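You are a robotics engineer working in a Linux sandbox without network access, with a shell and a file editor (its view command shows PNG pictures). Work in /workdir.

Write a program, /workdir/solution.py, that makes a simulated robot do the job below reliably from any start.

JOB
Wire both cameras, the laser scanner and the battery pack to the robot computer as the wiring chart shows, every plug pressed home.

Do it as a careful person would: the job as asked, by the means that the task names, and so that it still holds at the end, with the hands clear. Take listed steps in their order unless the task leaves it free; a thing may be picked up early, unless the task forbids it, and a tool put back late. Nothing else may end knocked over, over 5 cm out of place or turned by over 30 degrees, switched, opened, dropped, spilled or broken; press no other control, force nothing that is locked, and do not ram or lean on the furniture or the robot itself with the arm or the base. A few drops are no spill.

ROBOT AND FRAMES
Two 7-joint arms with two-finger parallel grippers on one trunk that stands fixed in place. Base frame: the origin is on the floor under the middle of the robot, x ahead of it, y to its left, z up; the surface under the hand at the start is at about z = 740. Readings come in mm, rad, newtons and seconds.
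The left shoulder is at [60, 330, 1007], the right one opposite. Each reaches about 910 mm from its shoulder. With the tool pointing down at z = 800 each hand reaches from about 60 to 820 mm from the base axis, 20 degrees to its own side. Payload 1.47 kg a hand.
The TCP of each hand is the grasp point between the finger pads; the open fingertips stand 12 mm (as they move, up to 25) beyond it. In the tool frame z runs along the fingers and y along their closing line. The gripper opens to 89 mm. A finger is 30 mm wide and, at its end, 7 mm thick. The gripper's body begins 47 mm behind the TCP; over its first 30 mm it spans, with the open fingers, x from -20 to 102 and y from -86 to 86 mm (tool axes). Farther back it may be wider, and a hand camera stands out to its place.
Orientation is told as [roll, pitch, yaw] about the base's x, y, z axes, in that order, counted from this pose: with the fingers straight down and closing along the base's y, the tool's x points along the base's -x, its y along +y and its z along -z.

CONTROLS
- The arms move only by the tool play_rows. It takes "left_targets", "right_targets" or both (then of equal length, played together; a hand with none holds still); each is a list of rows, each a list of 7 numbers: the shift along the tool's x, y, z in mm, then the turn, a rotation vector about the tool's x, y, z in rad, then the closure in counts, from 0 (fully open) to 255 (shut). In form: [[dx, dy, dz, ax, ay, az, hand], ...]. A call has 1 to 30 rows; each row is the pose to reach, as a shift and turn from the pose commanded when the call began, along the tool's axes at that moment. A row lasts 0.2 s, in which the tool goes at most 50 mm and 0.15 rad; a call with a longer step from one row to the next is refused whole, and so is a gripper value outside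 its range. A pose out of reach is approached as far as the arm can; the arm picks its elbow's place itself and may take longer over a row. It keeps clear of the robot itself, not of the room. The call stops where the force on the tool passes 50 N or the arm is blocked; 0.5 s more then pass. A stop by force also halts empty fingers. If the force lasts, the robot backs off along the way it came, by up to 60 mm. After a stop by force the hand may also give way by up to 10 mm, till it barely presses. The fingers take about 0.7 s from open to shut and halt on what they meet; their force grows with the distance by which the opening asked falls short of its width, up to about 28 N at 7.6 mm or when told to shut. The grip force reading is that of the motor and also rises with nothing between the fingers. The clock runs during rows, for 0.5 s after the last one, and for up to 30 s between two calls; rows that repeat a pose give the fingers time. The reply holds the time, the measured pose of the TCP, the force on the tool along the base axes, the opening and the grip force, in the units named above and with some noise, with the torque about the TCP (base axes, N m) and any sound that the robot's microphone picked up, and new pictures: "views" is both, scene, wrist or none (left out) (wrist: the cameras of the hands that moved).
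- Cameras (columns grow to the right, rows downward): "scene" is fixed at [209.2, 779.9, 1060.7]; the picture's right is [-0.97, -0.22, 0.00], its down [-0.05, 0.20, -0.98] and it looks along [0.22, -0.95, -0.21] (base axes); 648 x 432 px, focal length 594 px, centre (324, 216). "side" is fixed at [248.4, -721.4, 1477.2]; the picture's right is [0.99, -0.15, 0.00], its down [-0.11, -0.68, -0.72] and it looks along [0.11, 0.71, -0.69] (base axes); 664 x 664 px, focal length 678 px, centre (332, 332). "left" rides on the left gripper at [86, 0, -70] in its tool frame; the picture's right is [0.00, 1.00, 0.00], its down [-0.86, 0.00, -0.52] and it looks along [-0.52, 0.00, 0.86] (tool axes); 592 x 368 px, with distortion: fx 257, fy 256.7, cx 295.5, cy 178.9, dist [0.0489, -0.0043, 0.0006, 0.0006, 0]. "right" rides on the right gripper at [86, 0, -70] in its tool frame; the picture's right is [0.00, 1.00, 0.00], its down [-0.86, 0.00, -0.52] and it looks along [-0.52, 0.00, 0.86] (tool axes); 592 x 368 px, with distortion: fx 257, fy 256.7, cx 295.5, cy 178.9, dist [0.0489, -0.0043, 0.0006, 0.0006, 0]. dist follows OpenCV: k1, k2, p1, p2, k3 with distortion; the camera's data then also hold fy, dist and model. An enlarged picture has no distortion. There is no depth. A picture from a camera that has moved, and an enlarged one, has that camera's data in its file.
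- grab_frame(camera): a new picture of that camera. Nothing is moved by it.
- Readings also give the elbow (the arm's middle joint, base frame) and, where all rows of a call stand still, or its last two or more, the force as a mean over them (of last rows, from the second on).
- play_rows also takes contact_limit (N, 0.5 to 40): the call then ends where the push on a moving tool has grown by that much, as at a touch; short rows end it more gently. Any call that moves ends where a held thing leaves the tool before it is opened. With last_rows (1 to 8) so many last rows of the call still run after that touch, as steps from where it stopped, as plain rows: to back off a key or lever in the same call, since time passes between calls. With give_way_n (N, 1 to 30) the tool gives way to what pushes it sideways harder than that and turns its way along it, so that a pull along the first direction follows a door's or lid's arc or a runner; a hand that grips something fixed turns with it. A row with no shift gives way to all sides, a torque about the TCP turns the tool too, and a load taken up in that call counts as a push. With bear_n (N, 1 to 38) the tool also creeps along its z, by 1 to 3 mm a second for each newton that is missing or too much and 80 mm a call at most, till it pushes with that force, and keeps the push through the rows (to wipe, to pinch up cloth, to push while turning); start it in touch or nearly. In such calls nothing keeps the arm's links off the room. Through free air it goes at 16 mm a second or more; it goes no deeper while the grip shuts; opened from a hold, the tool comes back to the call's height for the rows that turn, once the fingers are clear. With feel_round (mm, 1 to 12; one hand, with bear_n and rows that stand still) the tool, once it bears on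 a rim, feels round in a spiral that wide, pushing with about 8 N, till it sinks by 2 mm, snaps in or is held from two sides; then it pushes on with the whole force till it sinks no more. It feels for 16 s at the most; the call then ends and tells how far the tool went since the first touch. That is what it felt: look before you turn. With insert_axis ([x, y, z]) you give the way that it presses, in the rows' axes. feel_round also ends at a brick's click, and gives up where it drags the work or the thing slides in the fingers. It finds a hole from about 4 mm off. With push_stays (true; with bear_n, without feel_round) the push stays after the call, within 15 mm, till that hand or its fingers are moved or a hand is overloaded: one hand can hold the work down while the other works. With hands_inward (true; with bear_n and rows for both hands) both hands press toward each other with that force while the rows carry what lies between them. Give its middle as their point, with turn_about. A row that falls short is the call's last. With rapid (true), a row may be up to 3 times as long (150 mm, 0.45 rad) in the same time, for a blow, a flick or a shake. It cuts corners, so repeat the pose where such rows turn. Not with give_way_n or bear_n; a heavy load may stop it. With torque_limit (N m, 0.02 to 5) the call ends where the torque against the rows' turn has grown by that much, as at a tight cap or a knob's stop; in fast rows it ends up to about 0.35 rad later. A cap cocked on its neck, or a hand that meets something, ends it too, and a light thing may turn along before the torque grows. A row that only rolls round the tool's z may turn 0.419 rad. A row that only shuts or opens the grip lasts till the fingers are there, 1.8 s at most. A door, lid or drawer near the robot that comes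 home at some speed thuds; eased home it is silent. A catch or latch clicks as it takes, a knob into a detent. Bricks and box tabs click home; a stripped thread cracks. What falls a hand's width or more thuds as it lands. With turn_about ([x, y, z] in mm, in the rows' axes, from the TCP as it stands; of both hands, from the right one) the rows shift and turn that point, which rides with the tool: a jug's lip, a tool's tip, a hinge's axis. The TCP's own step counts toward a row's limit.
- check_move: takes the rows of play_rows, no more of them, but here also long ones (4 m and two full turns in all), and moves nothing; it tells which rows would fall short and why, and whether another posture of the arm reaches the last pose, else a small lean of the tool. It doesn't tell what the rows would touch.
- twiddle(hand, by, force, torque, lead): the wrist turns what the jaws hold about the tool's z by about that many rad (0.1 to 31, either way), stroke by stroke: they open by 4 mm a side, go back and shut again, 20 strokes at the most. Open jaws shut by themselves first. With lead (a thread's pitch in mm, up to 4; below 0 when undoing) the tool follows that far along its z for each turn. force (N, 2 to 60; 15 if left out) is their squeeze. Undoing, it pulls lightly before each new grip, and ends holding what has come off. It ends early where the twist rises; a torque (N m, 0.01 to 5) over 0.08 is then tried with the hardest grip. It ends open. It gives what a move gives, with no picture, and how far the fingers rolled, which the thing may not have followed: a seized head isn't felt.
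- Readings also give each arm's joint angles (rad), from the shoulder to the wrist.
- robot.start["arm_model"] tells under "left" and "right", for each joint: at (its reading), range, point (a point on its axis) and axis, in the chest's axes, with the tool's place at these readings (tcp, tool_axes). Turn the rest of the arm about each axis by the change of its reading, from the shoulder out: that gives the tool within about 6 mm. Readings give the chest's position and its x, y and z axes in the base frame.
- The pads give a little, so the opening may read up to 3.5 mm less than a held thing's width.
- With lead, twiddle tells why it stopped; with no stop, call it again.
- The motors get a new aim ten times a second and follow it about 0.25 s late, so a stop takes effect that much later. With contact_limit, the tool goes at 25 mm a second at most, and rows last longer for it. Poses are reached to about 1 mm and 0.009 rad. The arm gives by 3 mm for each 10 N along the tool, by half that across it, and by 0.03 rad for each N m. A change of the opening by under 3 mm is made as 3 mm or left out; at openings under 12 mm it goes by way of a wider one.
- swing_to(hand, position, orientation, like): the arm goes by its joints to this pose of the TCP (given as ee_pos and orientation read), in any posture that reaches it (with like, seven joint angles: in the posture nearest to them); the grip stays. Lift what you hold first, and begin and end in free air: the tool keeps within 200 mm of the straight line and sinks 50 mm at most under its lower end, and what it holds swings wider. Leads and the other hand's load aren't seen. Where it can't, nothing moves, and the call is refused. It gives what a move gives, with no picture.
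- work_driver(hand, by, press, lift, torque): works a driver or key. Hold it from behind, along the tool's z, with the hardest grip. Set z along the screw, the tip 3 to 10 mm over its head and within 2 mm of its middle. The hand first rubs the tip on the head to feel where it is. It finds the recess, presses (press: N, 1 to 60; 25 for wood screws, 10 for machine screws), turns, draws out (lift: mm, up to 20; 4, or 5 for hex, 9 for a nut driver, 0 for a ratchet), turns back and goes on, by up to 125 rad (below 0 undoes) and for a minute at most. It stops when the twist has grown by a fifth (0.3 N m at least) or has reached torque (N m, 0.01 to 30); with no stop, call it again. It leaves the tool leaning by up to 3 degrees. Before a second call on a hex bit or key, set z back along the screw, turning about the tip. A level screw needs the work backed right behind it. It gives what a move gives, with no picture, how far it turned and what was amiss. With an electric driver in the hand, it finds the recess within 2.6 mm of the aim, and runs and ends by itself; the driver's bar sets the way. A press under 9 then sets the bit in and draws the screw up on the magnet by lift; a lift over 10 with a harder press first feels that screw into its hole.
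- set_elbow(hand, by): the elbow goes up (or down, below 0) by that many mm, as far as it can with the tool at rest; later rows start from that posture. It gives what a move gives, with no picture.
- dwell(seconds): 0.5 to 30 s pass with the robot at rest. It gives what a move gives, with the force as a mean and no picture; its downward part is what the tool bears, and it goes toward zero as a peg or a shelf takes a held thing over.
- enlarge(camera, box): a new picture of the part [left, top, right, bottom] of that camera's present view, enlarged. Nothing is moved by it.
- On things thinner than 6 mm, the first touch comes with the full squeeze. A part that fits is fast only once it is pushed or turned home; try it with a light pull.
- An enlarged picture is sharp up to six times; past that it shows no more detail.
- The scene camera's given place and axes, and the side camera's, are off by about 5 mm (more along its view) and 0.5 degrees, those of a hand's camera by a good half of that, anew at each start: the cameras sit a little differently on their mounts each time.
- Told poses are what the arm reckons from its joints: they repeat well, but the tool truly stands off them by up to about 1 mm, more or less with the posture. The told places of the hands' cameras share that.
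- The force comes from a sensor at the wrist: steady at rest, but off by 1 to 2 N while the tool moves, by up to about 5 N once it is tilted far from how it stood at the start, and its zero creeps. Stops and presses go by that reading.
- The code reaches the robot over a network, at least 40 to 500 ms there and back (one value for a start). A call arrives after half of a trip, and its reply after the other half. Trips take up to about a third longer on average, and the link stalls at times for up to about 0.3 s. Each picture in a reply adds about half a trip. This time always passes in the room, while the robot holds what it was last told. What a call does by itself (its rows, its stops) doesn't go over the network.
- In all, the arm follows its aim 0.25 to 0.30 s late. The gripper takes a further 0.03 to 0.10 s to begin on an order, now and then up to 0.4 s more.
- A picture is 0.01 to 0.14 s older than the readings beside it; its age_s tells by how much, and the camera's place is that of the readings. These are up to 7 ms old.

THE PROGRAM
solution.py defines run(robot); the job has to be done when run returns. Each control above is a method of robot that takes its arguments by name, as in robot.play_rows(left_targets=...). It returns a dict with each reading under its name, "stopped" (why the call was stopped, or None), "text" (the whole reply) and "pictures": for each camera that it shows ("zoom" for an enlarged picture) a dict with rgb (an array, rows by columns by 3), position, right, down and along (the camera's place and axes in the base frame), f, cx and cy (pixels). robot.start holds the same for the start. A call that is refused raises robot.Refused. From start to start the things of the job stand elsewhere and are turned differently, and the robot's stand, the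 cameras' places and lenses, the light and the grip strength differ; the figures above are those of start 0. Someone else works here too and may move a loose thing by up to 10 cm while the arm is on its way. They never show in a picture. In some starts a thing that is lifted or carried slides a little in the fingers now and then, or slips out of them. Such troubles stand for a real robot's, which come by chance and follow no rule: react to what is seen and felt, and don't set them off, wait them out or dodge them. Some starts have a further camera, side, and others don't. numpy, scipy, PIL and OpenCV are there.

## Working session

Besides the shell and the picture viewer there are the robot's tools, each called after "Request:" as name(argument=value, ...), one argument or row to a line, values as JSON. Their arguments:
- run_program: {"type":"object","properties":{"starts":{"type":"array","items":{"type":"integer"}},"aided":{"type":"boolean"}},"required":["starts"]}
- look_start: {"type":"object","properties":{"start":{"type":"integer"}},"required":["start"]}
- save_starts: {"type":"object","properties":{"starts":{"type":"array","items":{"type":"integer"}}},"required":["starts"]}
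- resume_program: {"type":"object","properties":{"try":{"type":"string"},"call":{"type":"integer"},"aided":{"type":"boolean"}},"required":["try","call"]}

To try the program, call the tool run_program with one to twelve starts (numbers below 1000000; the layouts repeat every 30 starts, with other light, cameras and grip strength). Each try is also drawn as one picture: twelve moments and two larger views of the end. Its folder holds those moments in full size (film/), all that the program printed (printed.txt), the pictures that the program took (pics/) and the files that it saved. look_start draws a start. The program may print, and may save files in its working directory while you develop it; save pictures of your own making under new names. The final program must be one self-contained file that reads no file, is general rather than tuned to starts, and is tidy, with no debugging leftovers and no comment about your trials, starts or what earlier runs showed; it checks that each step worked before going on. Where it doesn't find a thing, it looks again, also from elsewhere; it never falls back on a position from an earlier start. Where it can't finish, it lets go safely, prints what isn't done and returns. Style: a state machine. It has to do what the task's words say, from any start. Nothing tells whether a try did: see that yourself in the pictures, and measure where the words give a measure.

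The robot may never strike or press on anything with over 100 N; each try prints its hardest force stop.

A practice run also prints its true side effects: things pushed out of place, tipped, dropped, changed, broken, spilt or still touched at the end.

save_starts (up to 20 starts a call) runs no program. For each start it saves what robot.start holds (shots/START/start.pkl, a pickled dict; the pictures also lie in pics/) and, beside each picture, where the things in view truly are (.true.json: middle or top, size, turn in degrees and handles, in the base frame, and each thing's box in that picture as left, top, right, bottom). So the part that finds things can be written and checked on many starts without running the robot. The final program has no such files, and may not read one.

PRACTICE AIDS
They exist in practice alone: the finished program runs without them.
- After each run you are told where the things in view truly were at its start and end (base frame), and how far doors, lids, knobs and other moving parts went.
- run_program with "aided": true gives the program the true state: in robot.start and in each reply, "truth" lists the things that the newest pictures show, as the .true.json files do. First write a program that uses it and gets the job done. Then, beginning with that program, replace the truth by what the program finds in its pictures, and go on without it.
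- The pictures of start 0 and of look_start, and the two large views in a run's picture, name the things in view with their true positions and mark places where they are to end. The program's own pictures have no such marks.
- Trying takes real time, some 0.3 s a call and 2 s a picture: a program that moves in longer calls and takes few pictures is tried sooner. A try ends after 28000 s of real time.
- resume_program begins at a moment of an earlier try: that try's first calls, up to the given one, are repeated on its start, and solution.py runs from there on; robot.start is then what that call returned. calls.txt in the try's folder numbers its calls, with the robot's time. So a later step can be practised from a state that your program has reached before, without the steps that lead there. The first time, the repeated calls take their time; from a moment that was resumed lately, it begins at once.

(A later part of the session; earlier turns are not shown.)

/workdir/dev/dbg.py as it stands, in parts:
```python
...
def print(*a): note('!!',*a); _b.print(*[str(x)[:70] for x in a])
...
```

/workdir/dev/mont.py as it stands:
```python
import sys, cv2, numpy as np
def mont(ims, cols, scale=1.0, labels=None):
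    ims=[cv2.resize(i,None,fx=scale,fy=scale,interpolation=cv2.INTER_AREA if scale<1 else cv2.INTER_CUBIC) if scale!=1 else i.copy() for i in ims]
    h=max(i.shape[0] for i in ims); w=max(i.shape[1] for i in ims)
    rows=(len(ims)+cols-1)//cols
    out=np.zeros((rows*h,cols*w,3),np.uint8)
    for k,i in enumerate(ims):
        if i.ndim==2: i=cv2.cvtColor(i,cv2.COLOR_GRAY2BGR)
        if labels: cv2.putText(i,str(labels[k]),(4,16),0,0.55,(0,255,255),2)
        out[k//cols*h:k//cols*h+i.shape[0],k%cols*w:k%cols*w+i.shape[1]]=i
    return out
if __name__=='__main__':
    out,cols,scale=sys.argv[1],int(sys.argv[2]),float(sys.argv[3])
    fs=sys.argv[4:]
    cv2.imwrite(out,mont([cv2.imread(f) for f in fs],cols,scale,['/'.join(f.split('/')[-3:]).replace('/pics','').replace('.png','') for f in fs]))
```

```bash
cd /workdir; cat src/j_job.py; cat dev/x2.py dev/guard.py dev/dbg.py dev/mk.sh
```

```text
# ---------------------------------------------------------------- the job

HITCHES_PER_LEAD = 8
MOST_STATES = 500


@dataclass
class Task:
    """One plug on its way into one socket."""
    lead: Lead
    socket: str
    plug: Pose
    hand: str
    plans: list
    leash: tuple
    grasp: Grasp = None
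    held: Pose = None    # the plug in the tool's frame
    entry: Entry = None
    hole: np.ndarray = None
    searches: int = 0


class Job:
    """The state machine: each state is a method that returns the next one, or None at the end."""

    def __init__(self, robot):
        self.hands, self.rig, self.task = Hands(robot), None, None
        self.home = set()
        self.hitches = Counter()

    def run(self):
        state = self.locate
        for _ in range(MOST_STATES):
            try:
                state = state()
            except Hitch as hitch:
                print(f"{state.__name__}: {hitch}")
                self.hitches[self.task.lead.name if self.task else None] += 1
                state = self.recover if self.rig and self.hitches[None] < 4 else None
            if state is None:
                break
        missing = [name for name in SOCKETS if name not in self.home]
        print("Not done: no plug is home in " + ", ".join(missing) if missing else "All eight plugs are home.")

    # ---- helpers

    def ground(self):
        return Ground(self.rig.origin if self.rig else WORK_MIDDLE, self.home)

    def view(self, hand, points, margin):
        view = View(self.hands.enlarge(hand, points, margin), self.rig.mount_error(hand))
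        tool = self.hands.pose(hand)
        view.covers = [hull(view, tool.apply(box))[1] for box in finger_boxes(self.hands.gap(hand))]
        return view

    def sight_sockets(self, hand, names, margin, reach):
        """Look at sockets, to know better where they are; returns the places of those seen."""
        picture = self.hands.enlarge(hand, [self.rig.socket(name) for name in names], margin)
        return self.rig.learn_sockets(picture, hand, [name for name in names if name not in self.home], reach)

    def follow(self, hand, plans):
        """Swing the arm by the first of the plans that the robot accepts; returns that plan's option."""
        start = self.hands.joints(hand)
        for plan in plans[:4]:
            try:
                self.hands.swing(hand, plan.postures)
                return plan.option
            except Hitch:
                if np.abs(self.hands.joints(hand) - start).max() > 0.05:
                    raise
        raise Hitch(f"the {hand} arm finds no way")

    def go(self, hand, options, leash=None):
        """Swing the arm to the first place of the option that it reaches best."""
        return self.follow(hand, Planner(self.hands, hand, self.ground()).plans(options, leash))

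    def watch(self, hand):
        stand = watch_stand(self.rig.origin, hand)
        if np.linalg.norm(self.hands.pose(hand).p - stand.tool.p) > 25:
            self.go(hand, [stand])

    def loose_leads(self):
        return [lead for lead in LEADS if not {lead.port, lead.device} <= self.home]

    def loose_plugs(self, lead, views):
        """The poses of the lead's plugs that are not home."""
        known = [seated(lead, self.rig.socket(name)).p for name in (lead.port, lead.device) if name in self.home]
        found = []
        for spot in thick_spots(views, lead, self.rig.origin, known):
            if len(found) + len(known) < 2 and all(np.linalg.norm(spot - plug.p) > 30 for plug in found):
                plug = find_plug([self.view(hand, spot, 45) for hand in HANDS], lead, spot)
                if plug and all(np.linalg.norm(plug.p - p) > 9 for p in known + [other.p for other in found]):
                    found.append(laid_flat(lead, plug) or plug)
        return found

    def plan_task(self, lead, views):
        """The next plug of that lead and how to take it; None if there is no way."""
        plugs = self.loose_plugs(lead, views)
        ground = self.ground()
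        for view in views:
            ground.add_cords(view, [other for other in self.loose_leads() if other is not lead])
        sockets = [name for name in (lead.port, lead.device) if name not in self.home]
        anchors = [self.rig.socket(name) + 38 * EZ for name in (lead.port, lead.device) if name in self.home]
        leash = (anchors[0], 0.8 * lead.length + 30) if anchors else (self.rig.origin, np.inf)
        styles = pick_styles(bool(anchors))
        pairs = [(trailing_cost(lead, [p for p in plugs if p is not plug], self.rig.socket(name), self.rig.origin),
                  plug, name) for plug in plugs for name in sockets]
        best, task = np.inf, None
        for cost, plug, socket in sorted(pairs, key=lambda pair: pair[0]):
            options = grasps(lead, plug, ground, styles)[:6] if cost + 4 < best else []
            for hand in HANDS:
                planner = Planner(self.hands, hand, ground)
                plans = planner.grasp_plans(lead, plug, options, self.rig.socket(socket), leash)
                if plans and cost + plans[0].cost < best:
                    best, task = cost + plans[0].cost, Task(lead, socket, plug, hand, plans, leash)
        return task

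    def measure_hold(self):
        """See how the plug sits in the fingers."""
        task, tool = self.task, self.hands.pose(self.task.hand)
        lead, gap = task.lead, self.hands.gap(task.hand)
        if gap < 8:
            raise Hitch(f"the {lead.name} plug is not in the hand")
        before = tool * task.held
        view = self.view(task.hand, before.apply([[-24, 0, 0], lead.nose]), 8)
        pose, shares = fit_held(view, lead, before, tool, gap)
        if shares[0] < 0.5:
            raise Hitch(f"the {lead.name} plug is not seen in the hand")
        task.held = tool.inverse() * pose

    def aim(self, height):
        """The tool's pose that holds the plug so far above its seat."""
        task = self.task
        return seated(task.lead, task.hole + height * EZ, task.entry.heading) * task.held.inverse()

    def height(self):
        """How far the plug in the hand stands above its seat."""
        return self.hands.pose(self.task.hand).p[2] - self.aim(0).p[2]

    def peck(self, offset):
        """Lower the tip gently at an offset from the hole; returns how far below the socket's top it got."""
        task, hands = self.task, self.hands
        over = self.aim(task.lead.depth + 2.5).shifted(offset)
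        raised = Pose([*hands.pose(task.hand).p[:2], over.p[2]], over.R)
        hands.slide(task.hand, raised, over, over, over.shifted(-7 * EZ), stride=1.0, contact_limit=4)
        return task.lead.depth - self.height()

    # ---- states

    def locate(self):
        """Find the rig; if the first pictures do not show it, look from other places."""
        origin = find_rig(self.hands.lenses.values())
        for shift in ([0, 0, 0], [-60, 70, 0], [60, -70, 0]):
            if origin is None:
                for hand in HANDS:
                    self.go(hand, [watch_stand(WORK_MIDDLE + shift, hand, 100)])
                pictures = [self.hands.enlarge(hand, WORK_MIDDLE + BENCH * EZ, 220) for hand in HANDS]
                origin = find_rig([View(picture) for picture in pictures])
        if origin is None:
            raise Hitch("the rig is not in sight")
        self.rig = Rig(origin)
        return self.calibrate

    def calibrate(self):
        """Look at the sockets and at the fingertips, which tells how the cameras really sit."""
        hands, rig = self.hands, self.rig
        for hand in HANDS:
            hands.open_to(hand, SHOW_GAP)
            self.watch(hand)
        for hand in HANDS:
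            self.sight_sockets(hand, SOCKETS, 30, 15)
        for hand in HANDS:
            self.go(hand, [Stand(looking(rig.origin + [x, SIDE[hand] * y, 960], rig.origin + [-70, 0, BENCH], -EX))
                           for x in (-110, -70) for y in (-30, 20, 70)])
            for _ in range(4):
                picture = hands.enlarge(hand, hands.pose(hand).apply(SHOWN_CORNERS), 12)
                if rig.learn_fingers(picture, hand, hands.pose(hand), SHOWN_CORNERS):
                    break
                hands.move(hand, hands.pose(hand).shifted([-12, 9 * SIDE[hand], 0]))
            self.sight_sockets(hand, [lead.port for lead in LEADS], 20, 9)
            self.watch(hand)
        return self.choose

    def choose(self):
        """Look over the bench and settle on the next plug: a lead begun comes first, then one on top."""
        self.task, origin, loose = None, self.rig.origin, self.loose_leads()
        if not loose:
            return None
        bench = origin + [[x, y, BENCH] for x in (-300, 20) for y in (-300, 270)]
        views = [self.view(hand, bench, 0) for hand in HANDS]

        def rank(lead):
            covers = sum(lies_under(view, lead, other, origin) for other in loose if other is not lead for view in views)
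            return self.hitches[lead.name] // 3, not self.home & {lead.port, lead.device}, covers

        for lead in sorted(loose, key=rank):
            if self.hitches[lead.name] < HITCHES_PER_LEAD:
                self.task = self.plan_task(lead, views)
                if self.task:
                    return self.approach
        raise Hitch("no loose plug is in sight and within reach")

    def approach(self):
        """Bring the hand close over the plug and look at it once more."""
        task, hands = self.task, self.hands
        lead, hand = task.lead, task.hand
        hands.open_to(hand, task.plans[0].option.gap)
        planned = self.follow(hand, task.plans)
        hands.move(hand, Pose(planned.path()[1], planned.tool.R))
        close = self.view(hand, task.plug.p, 36)
        plug, shares = fit_near(close, lead, task.plug)
        if shares[0] < 0.6:
            raise Hitch(f"the {lead.name} plug is no longer where it was")
        ground = self.ground()
        ground.add_cords(close, [other for other in self.loose_leads() if other is not lead])

        def change(grasp):
            return angle_between(grasp.tool.R, planned.tool.R)

        options = [grasp for grasp in grasps(lead, plug, ground) if change(grasp) < 0.5]
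        if not options:
            raise Hitch(f"there is no room to take the {lead.name} plug from here")
        task.plug, task.grasp = plug, min(options, key=lambda grasp: grasp.cost + (change(grasp) / 0.1) ** 2)
        return self.take

    def take(self):
        """Lower the fingers round the plug, shut them and lift it."""
        task, hands = self.task, self.hands
        lead, hand, grasp = task.lead, task.hand, task.grasp
        hands.move(hand, grasp.tool.shifted(28 * grasp.back), grasp.tool.shifted(14 * grasp.back))
        if hands.slide(hand, grasp.tool, stride=3, contact_limit=6) > 3.5:
            raise Hitch(f"the fingers met something over the {lead.name} plug")
        task.held = squared(lead, hands.pose(hand).inverse() * task.plug)
        hands.shut(hand)
        if not 8 < hands.gap(hand) < 21:
            raise Hitch(f"the fingers did not shut on the {lead.name} plug")
        hands.move(hand, grasp.tool.shifted(10 * EZ), Pose(grasp.path()[3], grasp.tool.R), stride=16)
        self.measure_hold()
        return self.carry

    def carry(self):
        """Turn the plug nose down, bring it over its socket and look at that."""
        task = self.task
        task.hole = self.rig.socket(task.socket)
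        task.entry = self.go(task.hand, entries(task.lead, task.held, task.hole, self.ground()), task.leash)
        self.hands.move(task.hand, self.aim(45))
        seen = self.sight_sockets(task.hand, [task.socket], 18, 4)
        task.hole = seen.get(task.socket, task.hole)
        task.hole[2] = self.rig.socket(task.socket)[2]
        return self.align

    def align(self):
        """Set the plug's tip just over the hole, going by how the plug sits in the hand now."""
        task, hands = self.task, self.hands
        hands.move(task.hand, self.aim(task.lead.depth + 16))
        self.measure_hold()
        if angle_between(self.aim(0).R, hands.pose(task.hand).R) > 0.45:
            return self.carry
        hands.move(task.hand, self.aim(task.lead.depth + 10), self.aim(task.lead.depth + 4), stride=5)
        return self.probe

    def probe(self):
        raise NotImplementedError

    def press(self):
        raise NotImplementedError

    def release(self):
        """Let go, draw the hand away and see that the plug is home."""
        task, hands = self.task, self.hands
        hands.open_to(task.hand, hands.gap(task.hand) + 8)
        task.held, task.entry.tool = None, hands.pose(task.hand)
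        aside, above = (Pose(place, task.entry.tool.R) for place in task.entry.path()[3:])
        hands.move(task.hand, aside, stride=12)
        home = seated(task.lead, self.rig.socket(task.socket), task.entry.heading)
        plug, shares = fit_plug([self.view(task.hand, home.p, 32)], task.lead, home)
        self.home.add(task.socket)
        hands.move(task.hand, above)
        self.watch(task.hand)
        return self.choose

    def recover(self):
        """Lay down what is held, free the hands and go back to look over the bench."""
        task, hands = self.task, self.hands
        if task and task.held and hands.gap(task.hand) > 8:
            task.held = None
            if hands.pose(task.hand).p[2] > task.grasp.tool.p[2] + 20:
                self.go(task.hand, [Stand(Pose(task.grasp.path()[3], task.grasp.tool.R))], task.leash)
                hands.move(task.hand, task.grasp.tool.shifted(25 * EZ))
                hands.slide(task.hand, task.grasp.tool.shifted(2 * EZ), stride=5, contact_limit=6)
        if task:
            hands.open_to(task.hand, 30)
        for hand in HANDS:
            pose = hands.pose(hand)
            if pose.p[2] < TRAVEL_LEVEL - 10:
                hands.slide(hand, pose.shifted((TRAVEL_LEVEL - pose.p[2]) * EZ))
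            self.watch(hand)
        return self.choose


def pick_styles(second):
    return STYLES


def run(robot):
    Job(robot).run()
# experiment: map the hole, then press in steps
BUDGET=(135,600)
_mode={}
def pick_styles(second):
    return STYLES if second else {k:v for k,v in STYLES.items() if k[0]==_mode['flip']}
def _F(s): return np.array(s.hands.readings[s.task.hand+'_contact_force'])
def probe(s):
    k=s.task
    if s.home: raise OutOfBudget()
    def line(axis,base,offs):
        d=[]
        for o in offs:
            d.append(s.peck(base+o*axis)); e=s.hands.pose(k.hand).p-s.aim(0).p
            note(f'  peck {o:+.1f} at{e[:2]} depth {d[-1]:.1f} F{_F(s)}')
        d=np.array(d); hit=d>d.max()-1.0
        note(' LINE',k.lead.name,k.grasp.style,axis,offs[0],d.round(1)); return base+axis*offs[hit].mean()
    b=line(EX,np.zeros(3),np.arange(-3,3.1,0.6)); b=line(EY,b,np.arange(-2,2.1,0.5)); note(' best',b)
    s.peck(b); s.measure_hold(); return s.press
def press(s):
    k=s.task; H=s.hands; f0=_F(s)
    for i in range(14):
        r=H.rows(k.hand,[[*(H.pose(k.hand).R.T@[0,0,-0.7*j]),0,0,0] for j in (1,2)])
        e=H.pose(k.hand).p-s.aim(0).p; note(f'  push at{e} F{_F(s)}','SNAP' if 'snap' in r['text'] else '',r['stopped'] or '')
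        if 'snap' in r['text'] or _F(s)[2]>36 or r['stopped']: break
    s.measure_hold(); return s.release
Job.probe=probe; Job.press=press
_main=main
def main(robot):
    o=find_rig([View(robot.start['pictures'][h]) for h in HANDS]); i=int(_os.getcwd().split('start')[-1].split('_')[0]) if 'start' in _os.getcwd() else 0
    note(_os.getcwd(),i); _mode['flip']=1 if i%2 else -1
    g=globals(); n=(i//2)%4; first=LEADS[n]; Job.loose_leads0=Job.loose_leads
    pt=Job.plan_task; Job.plan_task=lambda s,lead,views: pt(s,first,views)
    _main(robot)


# ---------------------------------------------------------------- DEV GUARD
import time as _time, pickle as _pickle
class OutOfBudget(BaseException):
    pass
class Guard:
    def __init__(s, robot, calls=400, secs=900):
        s._r=robot; s._n=0; s._calls=calls; s._secs=secs; s._t=_time.time(); s.start=robot.start; s.Refused=robot.Refused; s.spent={}
    def __getattr__(s,name):
        f=getattr(s._r,name)
        def call(**kw):
            s._n+=1
            if s._n>s._calls or _time.time()-s._t>s._secs: raise OutOfBudget()
            t=_time.time()
            try: return f(**kw)
            finally:
                e=s.spent.setdefault(name,[0,0]); e[0]+=1; e[1]=round(e[1]+_time.time()-t,1)
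        return call
def run(robot):
    g=Guard(robot,*BUDGET)

    try: main(g)
    except OutOfBudget: print('OUT OF BUDGET')
    note('real',round(_time.time()-g._t),'cpu',round(_time.process_time()),g.spent)

# ---------------------------------------------------------------- DEV LOGGING
import builtins as _b, sys as _sys, os as _os
BUDGET=(170,500)
np.set_printoptions(precision=1,suppress=True,linewidth=220)
_log=open('log.txt','w')
def note(*a): _b.print(*a,file=_log,flush=True)
def print(*a): note('!!',*a); _b.print(*[str(x)[:70] for x in a])
def _P(P): return f"p{P.p} d{(P.R[:,0]*100).round().astype(int)} roll{np.degrees(np.arctan2(P.R[2,1],P.R[2,2])):.0f}"
def _H(P):
    d=P.R[:,0]; return f"p{P.p} lean{np.degrees(np.arctan2(d[0],d[2])):.1f} yaw{np.degrees(d[1]):.1f} roll{(np.degrees(np.arctan2(P.R[1,2],-P.R[1,1]))+90)%180-90:.1f}"
def _T(J,L,P):
    c=P.p+P.R[:,0]*(L.depth-10)/2; T=[np.array(t['centre'])-c for t in J.hands.readings.get('truth') or [] if t['name']==L.name+' plug']
    return 'true-est'+str(min(T,key=np.linalg.norm)) if T else ''
_n=[0]
def _draw(name,v,L,P):
    k=1.0; im=np.clip(255*(v.rgb[:,:,::-1]/255.)**.75,0,255).astype(np.uint8).copy()
    if P is not None and v.scale(P.p)>0:
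        pts,_=outline(v,L,P)
        for q in v.project(pts): cv2.circle(im,tuple(np.round(q*8).astype(int)),7,(0,255,255),-1,cv2.LINE_AA,3)
        cv2.polylines(im,[np.round(hull(v,P.apply(L.tip))[1]*8).astype(np.int32)],True,(255,0,0),1,cv2.LINE_AA,3)
    _n[0]+=1; cv2.imwrite(f'd{_n[0]:03d}_{name}.jpg',im); return f'd{_n[0]:03d}'
def _keep(name,**k):
    def pk(x):
        if isinstance(x,Pose): return ('pose',x.p,x.R)
        if isinstance(x,View): return ('view',cv2.imencode('.png',x.rgb)[1],x.camera.p,x.camera.R,x.f,x.centre,x.covers)
        if isinstance(x,Lead): return ('lead',x.name)
        if isinstance(x,list): return [pk(y) for y in x]
        return x
    _pickle.dump({a:pk(b) for a,b in k.items()},open(f'k{_n[0]:03d}_{name}.pkl','wb'))
_fits=[]
_fp=fit_plug
def fit_plug(views,lead,pose,*a,**k):
    r=_fp(views,lead,pose,*a,**k); _fits.append((views,r,pose)); return r
def _wrap(cls,name,after):
    if not hasattr(cls,name): return
    f=getattr(cls,name)
    @functools.wraps(f)
    def g(self,*a,**k):
        _fits.clear() if cls is Job else None; t=_time.process_time()
        try: r=f(self,*a,**k)
        except Hitch:
            if cls is Job and _fits and self.task:
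                v,(P,sh),P0=_fits[-1]; note('  fail',_draw('fail_'+name,v[0],self.task.lead,P),[x[1][1].round(2).tolist() for x in _fits][:6],_T(self,self.task.lead,P0))
                _keep('fail_'+name,views=v,lead=self.task.lead,before=P0,tool=self.hands.pose(self.task.hand),gap=self.hands.gap(self.task.hand),truth=self.hands.readings.get('truth')); _fits.clear()
            raise
        after(self,r,_time.process_time()-t,*a,**k); return r
    setattr(cls,name,g)
def _call(s,r,t,control,**k):
    s.ncall=getattr(s,'ncall',0)+1
    if control in('play_rows','swing_to'):
        h=k.get('hand') or ('left' if 'left_targets' in k else 'right'); x=r['text']
        extra=[l for l in x.split('\n') if not l.startswith(('left','right','clock','chest')) and l.strip()]
        note(f"    #{s.ncall} {control[:5]} {h[0]} t{r['clock']:.0f} p{np.array(r[h+'_ee_pos'])} q{s.joints(h)} F{np.array(r[h+'_contact_force'])} M{np.array(r[h+'_moment'])*100} gap{r[h+'_finger_gap']}",(r['stopped'] or '')[:90],' | '.join(extra)[:200])
_wrap(Hands,'call',_call)
_fpl=find_plug
def find_plug(views,lead,near):
    P=_fpl(views,lead,near)
    if P is None: note('  noplug',lead.name,near,[_draw('none',v,lead,None) for v in views]); _keep('none',views=views,lead=lead,near=near)
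    else: note('  plug',lead.name,_P(P.shifted(-_J[0].rig.origin)),_fp(views,lead,P,(1,))[1].round(2).tolist(),_T(_J[0],lead,P),[_draw('far',v,lead,P) for v in views][0]); _keep('far',views=views,lead=lead,near=near,pose=P)
    return P
def _pt(s,r,t,lead,views):
    p=r and r.plans[0]
    note(f'#{s.hands.ncall} TASK',lead.name,'NONE' if r is None else f"{r.socket} {r.hand} y{r.plug.p[1]-s.rig.origin[1]:.0f} plan{p.cost:.1f} grasp{p.option.cost:.1f} {p.option.style} {_H(p.option.tool.inverse()*r.plug)}",f'cpu{t:.1f}')
_wrap(Job,'plan_task',_pt)
def _ap(s,r,t):
    k=s.task; v,(P,sh),P0=_fits[-1]; note(' close',_P(k.plug.shifted(-s.rig.origin)),f'cost{k.grasp.cost:.1f}',k.grasp.style,_H(k.grasp.tool.inverse()*k.plug),sh.round(2).tolist(),_T(s,k.lead,k.plug),_draw('close',v[0],k.lead,k.plug))
    _keep('close',views=v,lead=k.lead,before=P0,pose=P,truth=s.hands.readings.get('truth'))
_wrap(Job,'approach',_ap)
def _mh(s,r,t):
    k=s.task; T=s.hands.pose(k.hand); P=T*k.held; v=_fits[0][0][0]; note(' held',_H(k.held),'gap',s.hands.gap(k.hand),_fp([v],k.lead,P,(1,))[1].round(2).tolist(),_T(s,k.lead,P),_draw('held',v,k.lead,P))
    _keep('held',views=[v],lead=k.lead,before=_fits[0][2],pose=P,tool=T,gap=s.hands.gap(k.hand),truth=s.hands.readings.get('truth'))
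_wrap(Job,'measure_hold',_mh)
def _ss(s,r,t,*a): note(' sockets',len(r),'origin',s.rig.origin,*([n+str(p-s.rig.socket(n)) for n,p in r.items()] if len(a[1])==1 else [s.rig.mount_error(h).p for h in HANDS]))
_wrap(Job,'sight_sockets',_ss)
def _rl(s,r,t):
    k=s.task
    if _fits: v,(P,sh),_=_fits[-1]; note(' seated',k.socket,P.p-seated(k.lead,s.rig.socket(k.socket)).p,sh.round(2).tolist(),_T(s,k.lead,seated(k.lead,s.rig.socket(k.socket))),_draw('seated',v[0],k.lead,P))
_wrap(Job,'release',_rl)
_J=[]
def main(robot):
    _J.append(Job(robot))
    try: _J[0].run()
    except Exception:
        import traceback; note(traceback.format_exc()); _b.print(traceback.format_exc()[-300:])
#!/bin/bash
cd /workdir; ./dev/build.sh dev/lib.py; ./dev/build.sh solution.py dev/dbg.py "$@" dev/guard.py; python -m pyflakes dev/lib.py 2>/dev/null; python -c "import ast;ast.parse(open('solution.py').read())"
```

```bash
cd /workdir; ls runs/009_start9 | head -30; grep -h -i -B1 -A1 'felt\|feel' runs/009_start*/log.txt runs/009_start*/printed.txt runs/007_start*/printed.txt runs/007_start*/log.txt 2>/dev/null | cut -c1-330 | head -70; grep -n -A28 'def insert' dev/src_009/j_job.py
```

```text
calls.txt
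d001_far.jpg
d002_far.jpg
d003_far.jpg
d004_far.jpg
d005_close.jpg
d006_held.jpg
d007_held.jpg
d008_held.jpg
d009_seated.jpg
d010_far.jpg
d011_far.jpg
d012_far.jpg
d013_far.jpg
d014_far.jpg
d015_far.jpg
d016_close.jpg
d017_held.jpg
d018_held.jpg
d019_held.jpg
d020_held.jpg
d021_far.jpg
d022_far.jpg
d023_far.jpg
d024_far.jpg
d025_far.jpg
d026_far.jpg
d027_close.jpg
d028_held.jpg
d029_held.jpg
```

```bash
cd /workdir; grep -A12 'best' runs/011_start0/log.txt | grep '    #' | cut -c1-260 | head -8; echo; grep -B14 -A6 'release: ' runs/011_start0/log.txt | cut -c1-260
```

```text
    #71 play_ l t133 p[449.2 -80.4 821.2] q[ 0.4  0.7  0.8  2.2 -2.1  1.5  2.5] F[-1.7 -2.6  0.1] M[ -8. -14.  -1.] gap11.6 stopped in row 13 (left hand): the force on the tool changed by as much as was asked; the  stopped in row 13 (left hand): the force on t
    #73 play_ l t135 p[449.5 -80.  821.8] q[ 0.4  0.7  0.8  2.2 -2.1  1.5  2.5] F[-3.3 -2.8  2.9] M[ -7. -15.   1.] gap11.6  
    #74 play_ l t136 p[449.2 -80.4 821.1] q[ 0.4  0.7  0.8  2.2 -2.1  1.5  2.5] F[-3.3 -2.5  3.6] M[ -6. -15.   0.] gap11.6  
    #75 play_ l t137 p[449.2 -80.3 819.9] q[ 0.4  0.7  0.8  2.2 -2.1  1.5  2.5] F[-3.8 -2.   4.9] M[ -5. -17.   2.] gap11.6  
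    #76 play_ l t138 p[449.2 -80.3 819.8] q[ 0.4  0.7  0.8  2.2 -2.1  1.5  2.5] F[-4.1 -1.1  7. ] M[ -4. -19.   3.] gap11.6  
    #77 play_ l t139 p[449.2 -80.4 818.7] q[ 0.4  0.7  0.8  2.2 -2.1  1.5  2.5] F[-4.3 -0.9  6.8] M[ -4. -21.  -1.] gap11.6  

  push at[-1.9 -0.1  5.8] F[-4.3 -0.9  6.8]  
    #78 play_ l t140 p[449.2 -80.5 818.3] q[ 0.4  0.7  0.8  2.2 -2.1  1.5  2.5] F[-5.  -0.3  8.6] M[ -2. -22.   1.] gap11.6  
  push at[-1.9 -0.2  5.4] F[-5.  -0.3  8.6]  
    #79 play_ l t141 p[449.  -80.4 817.9] q[ 0.4  0.7  0.8  2.2 -2.1  1.5  2.5] F[-5.4  0.4 10.3] M[ -1. -27.   2.] gap11.6  
  push at[-2.1 -0.1  5. ] F[-5.4  0.4 10.3]  
    #80 play_ l t142 p[448.9 -80.4 817.4] q[ 0.4  0.7  0.8  2.2 -2.1  1.5  2.5] F[-6.1  0.9 12.4] M[  2. -28.   5.] gap11.6  
  push at[-2.2 -0.1  4.5] F[-6.1  0.9 12.4]  
    #81 play_ l t143 p[449.  -80.4 816.8] q[ 0.4  0.7  0.8  2.2 -2.1  1.5  2.5] F[-6.7  1.7 14.3] M[  4. -31.   6.] gap11.6  
  push at[-2.1 -0.1  3.9] F[-6.7  1.7 14.3]  
    #82 play_ l t144 p[449.3 -80.3 813.3] q[ 0.4  0.7  0.8  2.2 -2.1  1.5  2.5] F[-4.8 -0.7  9.3] M[ -1. -22.   5.] gap11.6  heard: snap
  push at[-1.8  0.   0.4] F[-4.8 -0.7  9.3] SNAP 
 held p[-3.5  0.1 27.5] lean-70.6 yaw0.1 roll-1.9 gap 11.6 [0.8] true-est[-0.5 -0.3  0.2] d009
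    #84 play_ l t146 p[449.3 -80.2 813.2] q[ 0.4  0.7  0.8  2.2 -2.1  1.5  2.5] F[-1.4 -0.3 -0.4] M[  2. -10.  10.] gap20.4  
    #85 play_ l t148 p[400.3 -75.3 827.6] q[ 0.4  0.7  0.9  2.3 -2.   1.5  2.6] F[-1.5 -0.1 -0.6] M[  3. -12.   9.] gap20.4  
!! release: the left hand ended 6 mm short (None)
    #86 play_ l t149 p[400.3 -75.5 827.6] q[ 0.4  0.7  0.9  2.3 -2.   1.5  2.6] F[-1.5 -0.2 -0.5] M[  3. -11.   8.] gap30.4  
    #87 play_ l t150 p[399.7 -75.4 910.9] q[ 0.2  0.4  1.1  2.3 -1.9  1.4  2.4] F[-1.3 -0.1 -0.8] M[  2. -17.   9.] gap30.4  
    #88 swing l t152 p[461.3 181.8 926.6] q[ 0.1  0.2  0.8  2.3 -1.3  1.5  2.5] F[-1.5  0.7 -0.5] M[  3. -14. -18.] gap30.4  
    #89 swing l t153 p[372.  331.  943.7] q[-0.1 -0.1  0.6  2.4 -0.6  1.6  2.6] F[-1.3  0.8 -0.1] M[ -4. -12. -11.] gap30.4  
    #90 swing l t155 p[295.8 319.6 964.8] q[-0.2 -0.3  0.3  2.4 -0.   1.7  2.7] F[-0.1  0.1  0.5] M[-3. -8.  1.] gap30.4  
    #91 swing l t156 p[ 315.6  258.5 1062.6] q[-0.3 -0.5  0.   2.4  0.6  1.7  2.8] F[-0.1 -0.5  0.5] M[10. -2.  0.] gap30.4  
```

```bash
cd /workdir; grep -n -B14 -A14 'feel_round' dev/src_009/*.py | cut -d- -f2- | cut -c1-170 | head -60; ls runs/009_start9/*.txt; grep -v '^ *#[0-9]* swing' runs/009_start9/printed.txt | cut -c1-260 | head -50
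```

```text
234-    def align(self):
235-        """Set the plug's tip just over the hole, going by how the plug sits in the hand now."""
236-        task, hands = self.task, self.hands
237-        hands.move(task.hand, self.aim(task.lead.depth + 16))
238-        self.measure_hold()
239-        if angle_between(self.aim(0).R, hands.pose(task.hand).R) > 0.45:
240-            return self.carry
241-        hands.move(task.hand, self.aim(task.lead.depth + 9), self.aim(task.lead.depth + 3), stride=5)
242-        return self.press
243-
244-    def press(self):
245-        """Push the plug straight home."""
246-        task, hands = self.task, self.hands
247-        down = hands.pose(task.hand).R.T @ -EZ
dev/src_009/j_job.py:248:        reply = hands.rows(task.hand, np.zeros((5, 6)), bear_n=30, feel_round=4, insert_axis=down.tolist())
249-        task.pushes += 1
250-        left = (hands.pose(task.hand) * task.held).p[2] - seated(task.lead, self.rig.socket(task.socket)).p[2]
251-        if "snap" in reply["text"] or left < 1.5:
252-            return self.release
253-        hands.move(task.hand, hands.pose(task.hand).shifted(20 * EZ), stride=8)
254-        if task.pushes >= 3:
255-            raise Hitch(f"the {task.lead.name} plug does not go into {task.socket}")
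256-        return self.align
257-
258-    def release(self):
259-        """Let go, draw the hand away and see that the plug is home."""
260-        task, hands = self.task, self.hands
261-        hands.open_to(task.hand, hands.gap(task.hand) + 8)
262-        task.held, task.entry.tool = None, hands.pose(task.hand)
runs/009_start9/calls.txt
runs/009_start9/log.txt
runs/009_start9/printed.txt
real start 12:07:15
press: the green plug does not go into LASER
recover: swing_to was refused: it found no way there; nothing moved
OUT OF BUDGET
real end 12:14:59 463 cpu 18 {'swing_to': [46, 93.0], 'enlarge': [63, 81.1], 'play_rows': [61, 265.6]}
```

```bash
cd /workdir; for s in 009_start9 009_start24; do echo == $s; grep -i 'sank\|first touch\|snap\|spiral\|felt\|gave up\|held \|seated\|TASK' runs/$s/log.txt | sed 's/q\[[^]]*\]//' | cut -c1-330; done | head -60
```

```text
== 009_start9
TASK red 12 V right cost2.3 p[-6.  -0.  30.1] lean45.0 yaw-0.0 roll0.5  cpu2.0
 held p[-0.4  1.5 31. ] lean55.8 yaw0.9 roll6.5 gap 11.6 [0.65]
 held p[-3.  -0.1 33.9] lean39.1 yaw0.5 roll24.6 gap 11.6 [0.67]
    #39 play_ r t68 p[452.9 -29.5 831.4]  F[-1. -3. 10.] gap11.6  right joints allow a turn about the tool's z of: [4.014, -1.92] | the right tool went since the first touch: [0.7, -0.5, -1.0]
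 held p[-2.8  0.2 31.8] lean60.8 yaw0.8 roll20.0 gap 11.6 [0.5]
    #44 play_ r t78 p[448.8 -26.5 811. ]  F[-1. -2.  5.] gap11.6 stopped in row 5 (right hand): it sank and bears again, or is held from two sides; the commanded pose is now the measured one right joints allow a turn about the tool's z of: [4.363, -2.618] | the right tool went since the first touch: [2.2, 0.0, -13.7] | heard: sn
 seated 12 V [ 0.2  0.4 -0.1] [0.91]
TASK red NONE cpu0.3
TASK green LASER right cost0.5 p[-8.  -0.  27.1] lean35.0 yaw-0.0 roll-0.0  cpu2.1
 held p[-10.    1.4  28.8] lean28.6 yaw1.4 roll1.0 gap 17.2 [0.71]
 held p[-10.   -0.3  30.2] lean49.4 yaw0.7 roll1.3 gap 17.2 [0.58]
    #79 play_ r t130 p[422.6 151.3 805.8]  F[-5. -3.  8.] gap17.2 stopped in row 5 (right hand): it sank and bears again, or is held from two sides; the commanded pose is now the measured one right joints allow a turn about the tool's z of: [4.712, -2.269] | the right tool went since the first touch: [-9.2, 1.1, -8.6] | stopped 
 held p[-11.   -0.4  29.2] lean45.5 yaw-0.4 roll-0.3 gap 17.2 [0.64]
    #84 play_ r t148 p[431.1 150.  805.1]  F[-2. -1.  4.] gap16.8 stopped in row 5 (right hand): it sank and bears again, or is held from two sides; the commanded pose is now the measured one right joints allow a turn about the tool's z of: [5.236, -2.094] | the right tool went since the first touch: [-1.5, -0.9, -9.4] | stopped
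 held p[-11.   -0.4  27.3] lean50.7 yaw0.5 roll-0.5 gap 17.2 [0.68]
    #89 play_ r t160 p[431.1 150.7 804.9]  F[-2. -2.  5.] gap17.2 stopped in row 5 (right hand): it sank and bears again, or is held from two sides; the commanded pose is now the measured one right joints allow a turn about the tool's z of: [5.061, -2.269] | the right tool went since the first touch: [-1.6, -0.3, -4.2] | stopped
TASK red NONE cpu0.3
TASK green NET left cost7.8 p[-3.9  0.  31.9] lean55.0 yaw0.0 roll-0.0  cpu1.5
 held p[ 0.2 -1.3 31.9] lean60.5 yaw1.1 roll-0.0 gap 17.2 [0.78]
 held p[ 1.4 -0.5 32.9] lean58.5 yaw0.9 roll-1.3 gap 17.2 [0.62]
    #123 play_ l t207 p[448.9   5.9 811. ]  F[0. 0. 2.] gap17.2 stopped in row 5 (left hand): it sank and bears again, or is held from two sides; the commanded pose is now the measured one left joints allow a turn about the tool's z of: [4.538, -3.316] | the left tool went since the first touch: [0.5, 0.3, -19.1] | heard: snap |
 seated NET [ 0.9  0.2 -0.5] [0.91]
TASK red NONE cpu0.3
TASK green LASER left cost0.8 p[-4.4  0.  28.2] lean45.0 yaw0.0 roll10.0  cpu1.2
 held p[-5.7 -0.8 30.5] lean43.2 yaw0.5 roll-0.8 gap 17.2 [0.76]
 held p[-4.9 -0.9 31.1] lean46.1 yaw0.7 roll0.0 gap 17.2 [0.7]
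    #152 play_ l t248 p[436.4 151.7 804.3]  F[-0.  1.  2.] gap17.2 stopped in row 5 (left hand): it sank and bears again, or is held from two sides; the commanded pose is now the measured one left joints allow a turn about the tool's z of: [2.793, -3.316] | the left tool went since the first touch: [1.9, 0.5, -14.1] | heard: sna
 seated LASER [-1.3  0.5 -0.4] [0.98]
TASK red NONE cpu0.3
TASK purple CAM A right cost2.6 p[-8.9 -0.  27.7] lean35.0 yaw-0.0 roll0.0  cpu1.7
== 009_start24
TASK red 12 V right cost0.1 p[-4.4 -0.  28.5] lean45.0 yaw-0.0 roll4.5  cpu2.2
 held p[-4.3 -0.5 28.5] lean46.8 yaw0.7 roll17.4 gap 11.6 [0.65]
 held p[-3.2 -2.9 29. ] lean34.9 yaw0.0 roll11.2 gap 11.6 [0.7]
    #38 play_ r t51 p[ 461.5 -116.5  820.6]  F[0. 0. 1.] gap11.6 stopped in row 5 (right hand): it sank and bears again, or is held from two sides; the commanded pose is now the measured one right joints allow a turn about the tool's z of: [5.236, -2.094] | the right tool went since the first touch: [-2.6, 1.0, -11.9] | heard: s
 seated 12 V [-0.2 -0.4 -0.3] [0.95]
TASK red BATT right cost13.4 p[-9.7  0.  33.8] lean45.0 yaw0.0 roll-4.2  cpu1.1
TASK red BATT right cost13.4 p[-9.7  0.  33.8] lean45.0 yaw0.0 roll-3.4  cpu1.2
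TASK red BATT right cost11.8 p[-4.6  0.  33.4] lean55.0 yaw0.0 roll-3.6  cpu1.2
TASK orange CAM B left cost1.5 p[-8.2  0.  27.2] lean35.0 yaw0.0 roll0.0  cpu1.8
 held p[-11.2  -1.9  30.5] lean39.2 yaw0.9 roll1.0 gap 17.2 [0.56]
 held p[-11.1  -2.3  30. ] lean32.1 yaw0.6 roll-0.5 gap 17.2 [0.82]
    #111 play_ l t142 p[450.4 -59.8 816.8]  F[-0.  0.  0.] gap17.2 stopped in row 5 (left hand): it sank and bears again, or is held from two sides; the commanded pose is now the measured one left joints allow a turn about the tool's z of: [1.92, -5.934] | the left tool went since the first touch: [2.2, 0.3, -11.7] | heard: snap
 seated CAM B [ 1.8 -0.3 -1.4] [0.98]
TASK orange LEFT left cost12.7 p[-8.3 -0.  32. ] lean45.0 yaw-0.0 roll10.0  cpu1.4
 held p[-3.3 -1.8 31.4] lean57.7 yaw0.1 roll-2.4 gap 17.2 [0.7]
 held p[-1.2 -1.1 31.4] lean57.6 yaw0.7 roll-0.6 gap 16.8 [0.61]
    #140 play_ l t182 p[459.7 126.9 811.3]  F[0. 0. 1.] gap17.2 stopped in row 5 (left hand): it sank and bears again, or is held from two sides; the commanded pose is now the measured one left joints allow a turn about the tool's z of: [2.793, -3.316] | the left tool went since the first touch: [-0.9, -0.4, -11.7] | heard: snap
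 seated LEFT [ 0.2 -0.4 -0.6] [1.0]
TASK green LASER right cost1.3 p[-5.5 -0.  29.2] lean45.0 yaw-0.0 roll-0.0  cpu1.8
 held p[-7.1 -1.7 31.3] lean50.4 yaw-0.9 roll1.4 gap 17.6 [0.81]
 held p[-6.6 -2.  32.9] lean51.7 yaw-0.6 roll1.5 gap 17.6 [0.8]
```

```bash
cd /workdir; python dev/mont.py /tmp/m.png 3 0.9 runs/011_start4/d006*.jpg runs/011_start7/d006*.jpg runs/011_start3/d007*.jpg runs/011_start6/d006*.jpg runs/011_start6/d007*.jpg runs/011_start1/d006*.jpg
```

```text
(no output)
```

View /tmp/m.png

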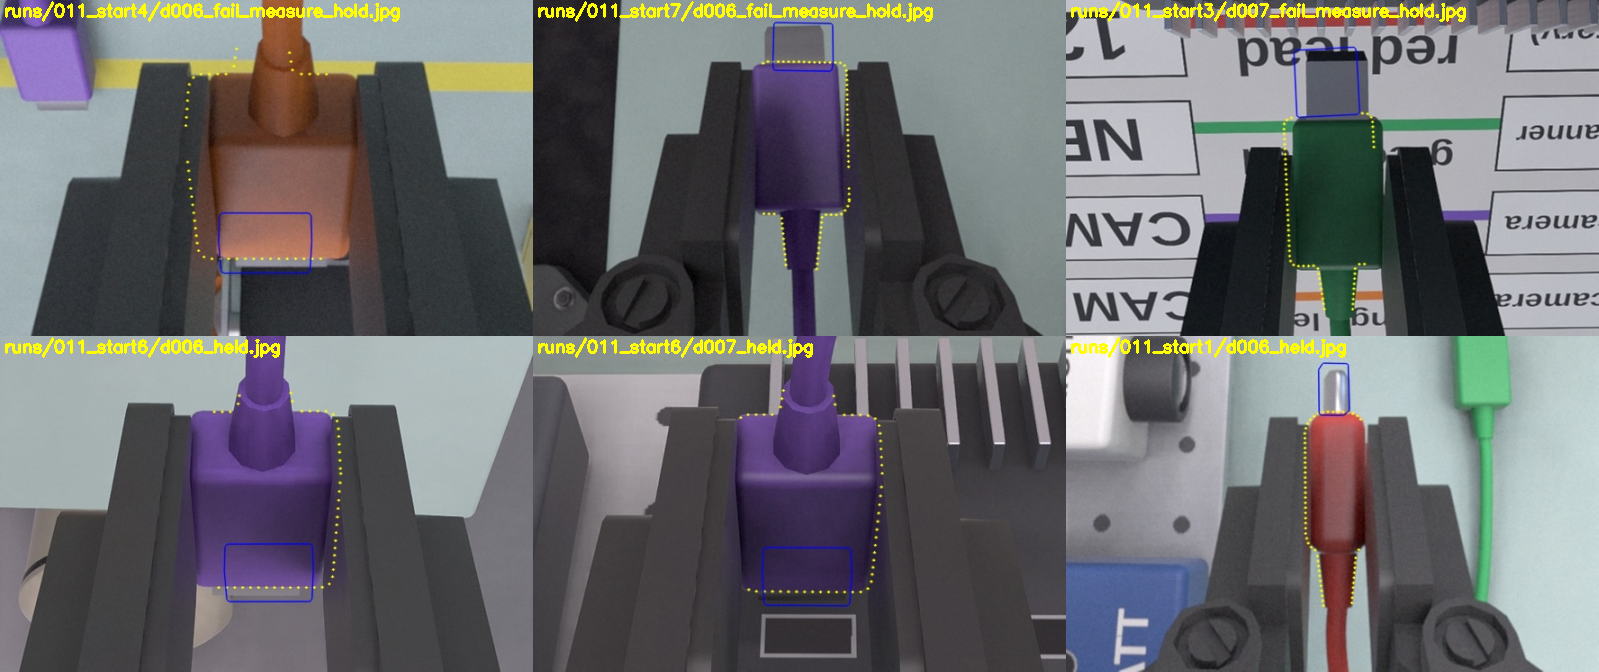

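```bash
cd /workdir; cat > dev/w1.py <<'E'
import pickle,sys,cv2,numpy as np
outs=[]
for f in sys.argv[1:]:
    k=pickle.load(open(f,'rb')); v=k['views'][0]
    im=cv2.imdecode(v[1],1)[:,:,::-1]; im=np.clip(255*(im/255.)**.6,0,255).astype(np.uint8).copy()
    for c in v[6]: cv2.polylines(im,[np.round(np.array(c)*8).astype(np.int32)],True,(0,255,255),1,cv2.LINE_AA,3)
    o='/tmp/w_%d.jpg'%len(outs); cv2.imwrite(o,im); outs.append(o)
print(*outs)
E
python dev/mont.py /tmp/m.png 3 0.9 $(python dev/w1.py runs/011_start4/k005*.pkl runs/011_start7/k005*.pkl runs/011_start3/k005*.pkl runs/011_start4/k006*.pkl runs/011_start7/k006*.pkl runs/011_start3/k007*.pkl)
```

```text
(no output)
```

View /tmp/m.png

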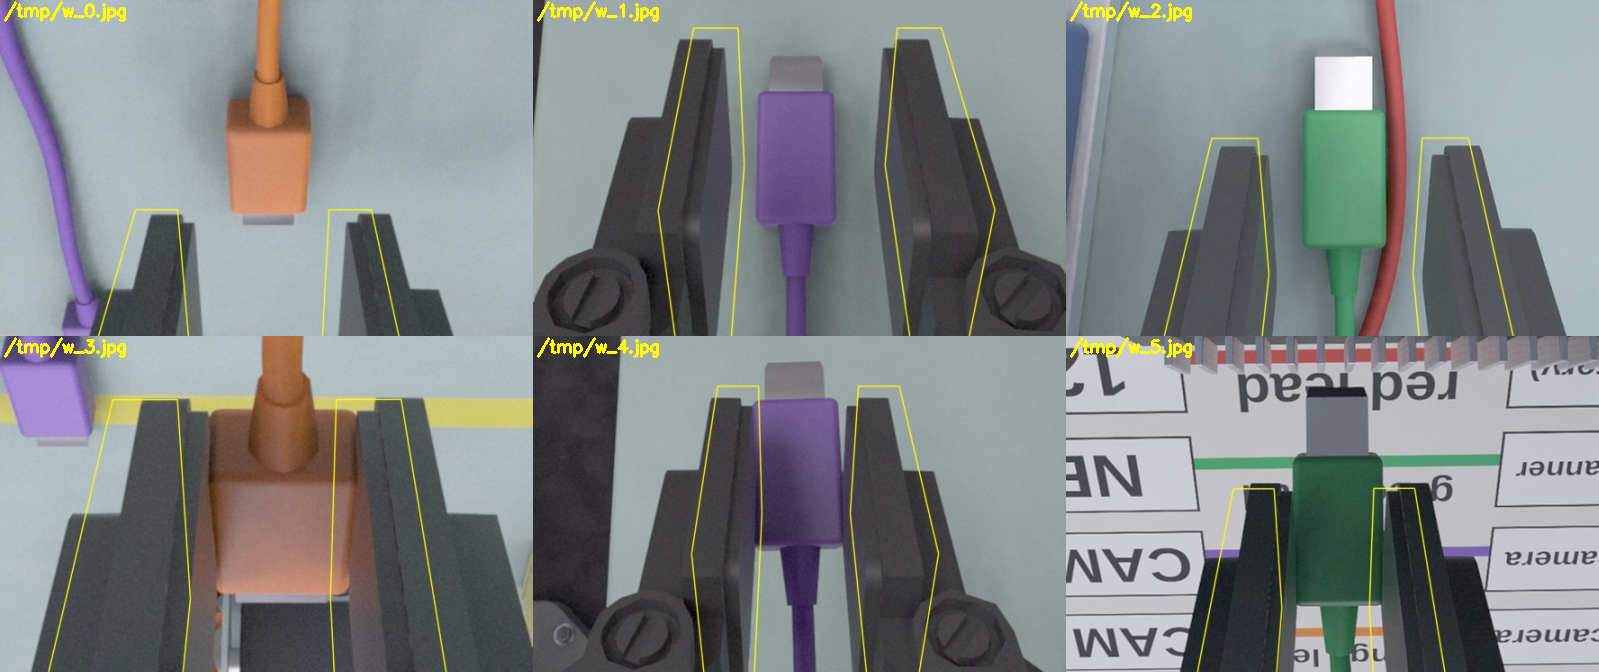

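```bash
cd /workdir; head -24 runs/011_start4/log.txt | sed 's/q\[[^]]*\]//' | cut -c1-150; ls runs/011_start4/pics | head -20; cat runs/011_start4/calls.txt | head -26 | cut -c1-150; cat dev/c1.py dev/u.py
```

```text
/workdir/runs/011_start4 4
    #1 play_ l t4 p[ 396.5  239.1 1043.6]  F[0.  0.  0.3] M[-1.  0.  1.] gap36.4  
    #2 swing l t6 p[ 465.6  362.  1062.6]  F[-0.3 -0.1 -0.2] M[-1. -4.  4.] gap36.4  
    #3 play_ r t7 p[ 382.  -86. 1056.]  F[-0.1  0.  -0.2] M[ 0. -1.  0.] gap35.9  
    #4 swing r t9 p[ 423.  -148.5 1059.3]  F[-0.7 -0.2  0.2] M[ 2. -9. -3.] gap35.9  
    #5 swing r t11 p[ 465.7 -212.  1062.5]  F[-1.1  0.3  0.4] M[ -8. -12.  -9.] gap35.9  
 sockets 7 origin [627.   74.3  -0.1] [-0.2  0.1 -1.1] [0. 0. 0.]
 sockets 7 origin [625.   73.9   0. ] [-0.3 -0.8 -1.1] [0.1 0.7 2.6]
    #8 swing l t14 p[ 601.6  377.9 1091.4]  F[-0.4  0.1  0.2] M[-1. -6. -2.] gap36.4  
    #9 swing l t16 p[ 668.6  241.8 1175.7]  F[-0.5 -0.3 -0.3] M[ 2. -9.  1.] gap36.4  
    #10 swing l t18 p[ 615.3   46.  1067.3]  F[-0.8 -0.8 -0.4] M[ 1. -6. 13.] gap36.4  
    #11 swing l t20 p[496.3  83.8 850.6]  F[-0.2 -0.7  0.3] M[7. 1. 7.] gap36.4  
 sockets 4 origin [624.5  72.1  -1. ] [ 0.7 -0.2  1. ] [-1.   0.5  1.5]
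    #14 swing l t23 p[ 614.9   45.7 1066.3]  F[-0.1 -0.4 -0.6] M[ -1. -12.   7.] gap36.4  
    #15 swing l t25 p[ 668.1  239.7 1172.8]  F[-0.5 -0.8 -0.4] M[  6. -10.   9.] gap36.4  
    #16 swing l t27 p[ 600.9  375.5 1089.4]  F[-0.2  0.1  0.1] M[ 0. -2.  0.] gap36.4  
    #17 swing l t29 p[ 465.2  358.1 1061.9]  F[-0.3  0.1 -0.1] M[-1. -4.  2.] gap36.4  
    #18 swing r t31 p[ 517.1    6.9 1254.8]  F[-1.6 -0.6  0.7] M[ -3.  -6. -14.] gap35.9  
    #19 swing r t33 p[ 554.7  147.1 1138.4]  F[-1.1 -1.1  1. ] M[-4.  5. -1.] gap35.9  
    #20 swing r t35 p[496.8  61.2 850.2]  F[ 0.2 -2.   0.7] M[19.  7. 17.] gap35.9  
 sockets 4 origin [625.   72.2  -0.7] [ 0.7 -0.4  0.7] [1.6 4.3 4.5]
    #23 swing r t38 p[ 555.2  145.4 1135.7]  F[-1.  -1.   1.3] M[-8. 10.  0.] gap35.9  
    #24 swing r t40 p[ 518.2    3.  1252.7]  F[-1.5 -0.9  1.2] M[ -6.  -3. -12.] gap35.9  
    #25 swing r t42 p[ 465.6 -214.7 1062. ]  F[-1.3  0.4  0.5] M[ -9. -13.  -9.] gap35.9  
000_left.json
000_left.png
000_right.json
000_right.png
000_scene.json
000_scene.png
000_side.json
000_side.png
008_zoom.json
008_zoom.png
009_zoom.json
009_zoom.png
015_zoom.json
015_zoom.png
016_zoom.json
016_zoom.png
027_zoom.json
027_zoom.png
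028_zoom.json
028_zoom.png
1 4.2 s play_rows
2 5.8 s swing_to
3 7.4 s play_rows
4 9.2 s swing_to
5 10.9 s swing_to
6 11.3 s enlarge
7 11.9 s enlarge
8 14.3 s swing_to
9 16.1 s swing_to
10 17.8 s swing_to
11 19.7 s swing_to
12 20.1 s enlarge
13 20.7 s enlarge
14 22.8 s swing_to
15 25.4 s swing_to
16 27.1 s swing_to
17 28.9 s swing_to
18 31.0 s swing_to
19 32.9 s swing_to
20 34.8 s swing_to
21 35.1 s enlarge
22 35.8 s enlarge
23 38.0 s swing_to
24 39.9 s swing_to
25 41.9 s swing_to
26 42.2 s enlarge
from u import *
exec(open('lib.py').read())
np.set_printoptions(precision=3,suppress=True,linewidth=200)
A=[]
for i in range(30):
    st=start(i)
    for h in HANDS:
        T=Pose(st[h+'_ee_pos'],Rotation.from_euler('xyz',st[h+'_orientation']).as_matrix()@TOOL_DOWN); v=View(st['pictures'][h]); c=T.inverse()*v.camera
        A.append([*c.p,*c.R[:,2],*v.f,*v.centre,*v.size,*v.dist[:2],*st['chest position'],st[h+'_ee_pos'][2]])
A=np.array(A); print(A.min(0)); print(A.max(0))
p=pickle.load(open('/workdir/runs/008_start0/shots.pkl','rb')); print(p['side']['rgb'].shape, {k:v for k,v in p['side'].items() if k not in('rgb','tool')})
import sys; sys.path.insert(0,'/workdir/dev')
import json, pickle, glob, cv2, numpy as np
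from mont import mont
def load_pic(png):
    d=json.load(open(png.replace('.png','.json')))
    for k in ('position','right','down','along','dist'):
        if k in d: d[k]=np.array(d[k],float)
    d['rgb']=cv2.imread(png)[:,:,::-1].copy()
    return d
def start(i): return pickle.load(open(f'/workdir/shots/{i}/start.pkl','rb'))
def truth(i):
    th={}
    for f in glob.glob(f'/workdir/shots/{i}/pics/*.true.json'):
        for t in json.load(open(f))['things']: th[(t['name'],tuple(t['centre']))]=t
    return list(th.values())
def save(name,rgb): cv2.imwrite('/workdir/dev/out/'+name,rgb[:,:,::-1] if rgb.ndim==3 else rgb)
```

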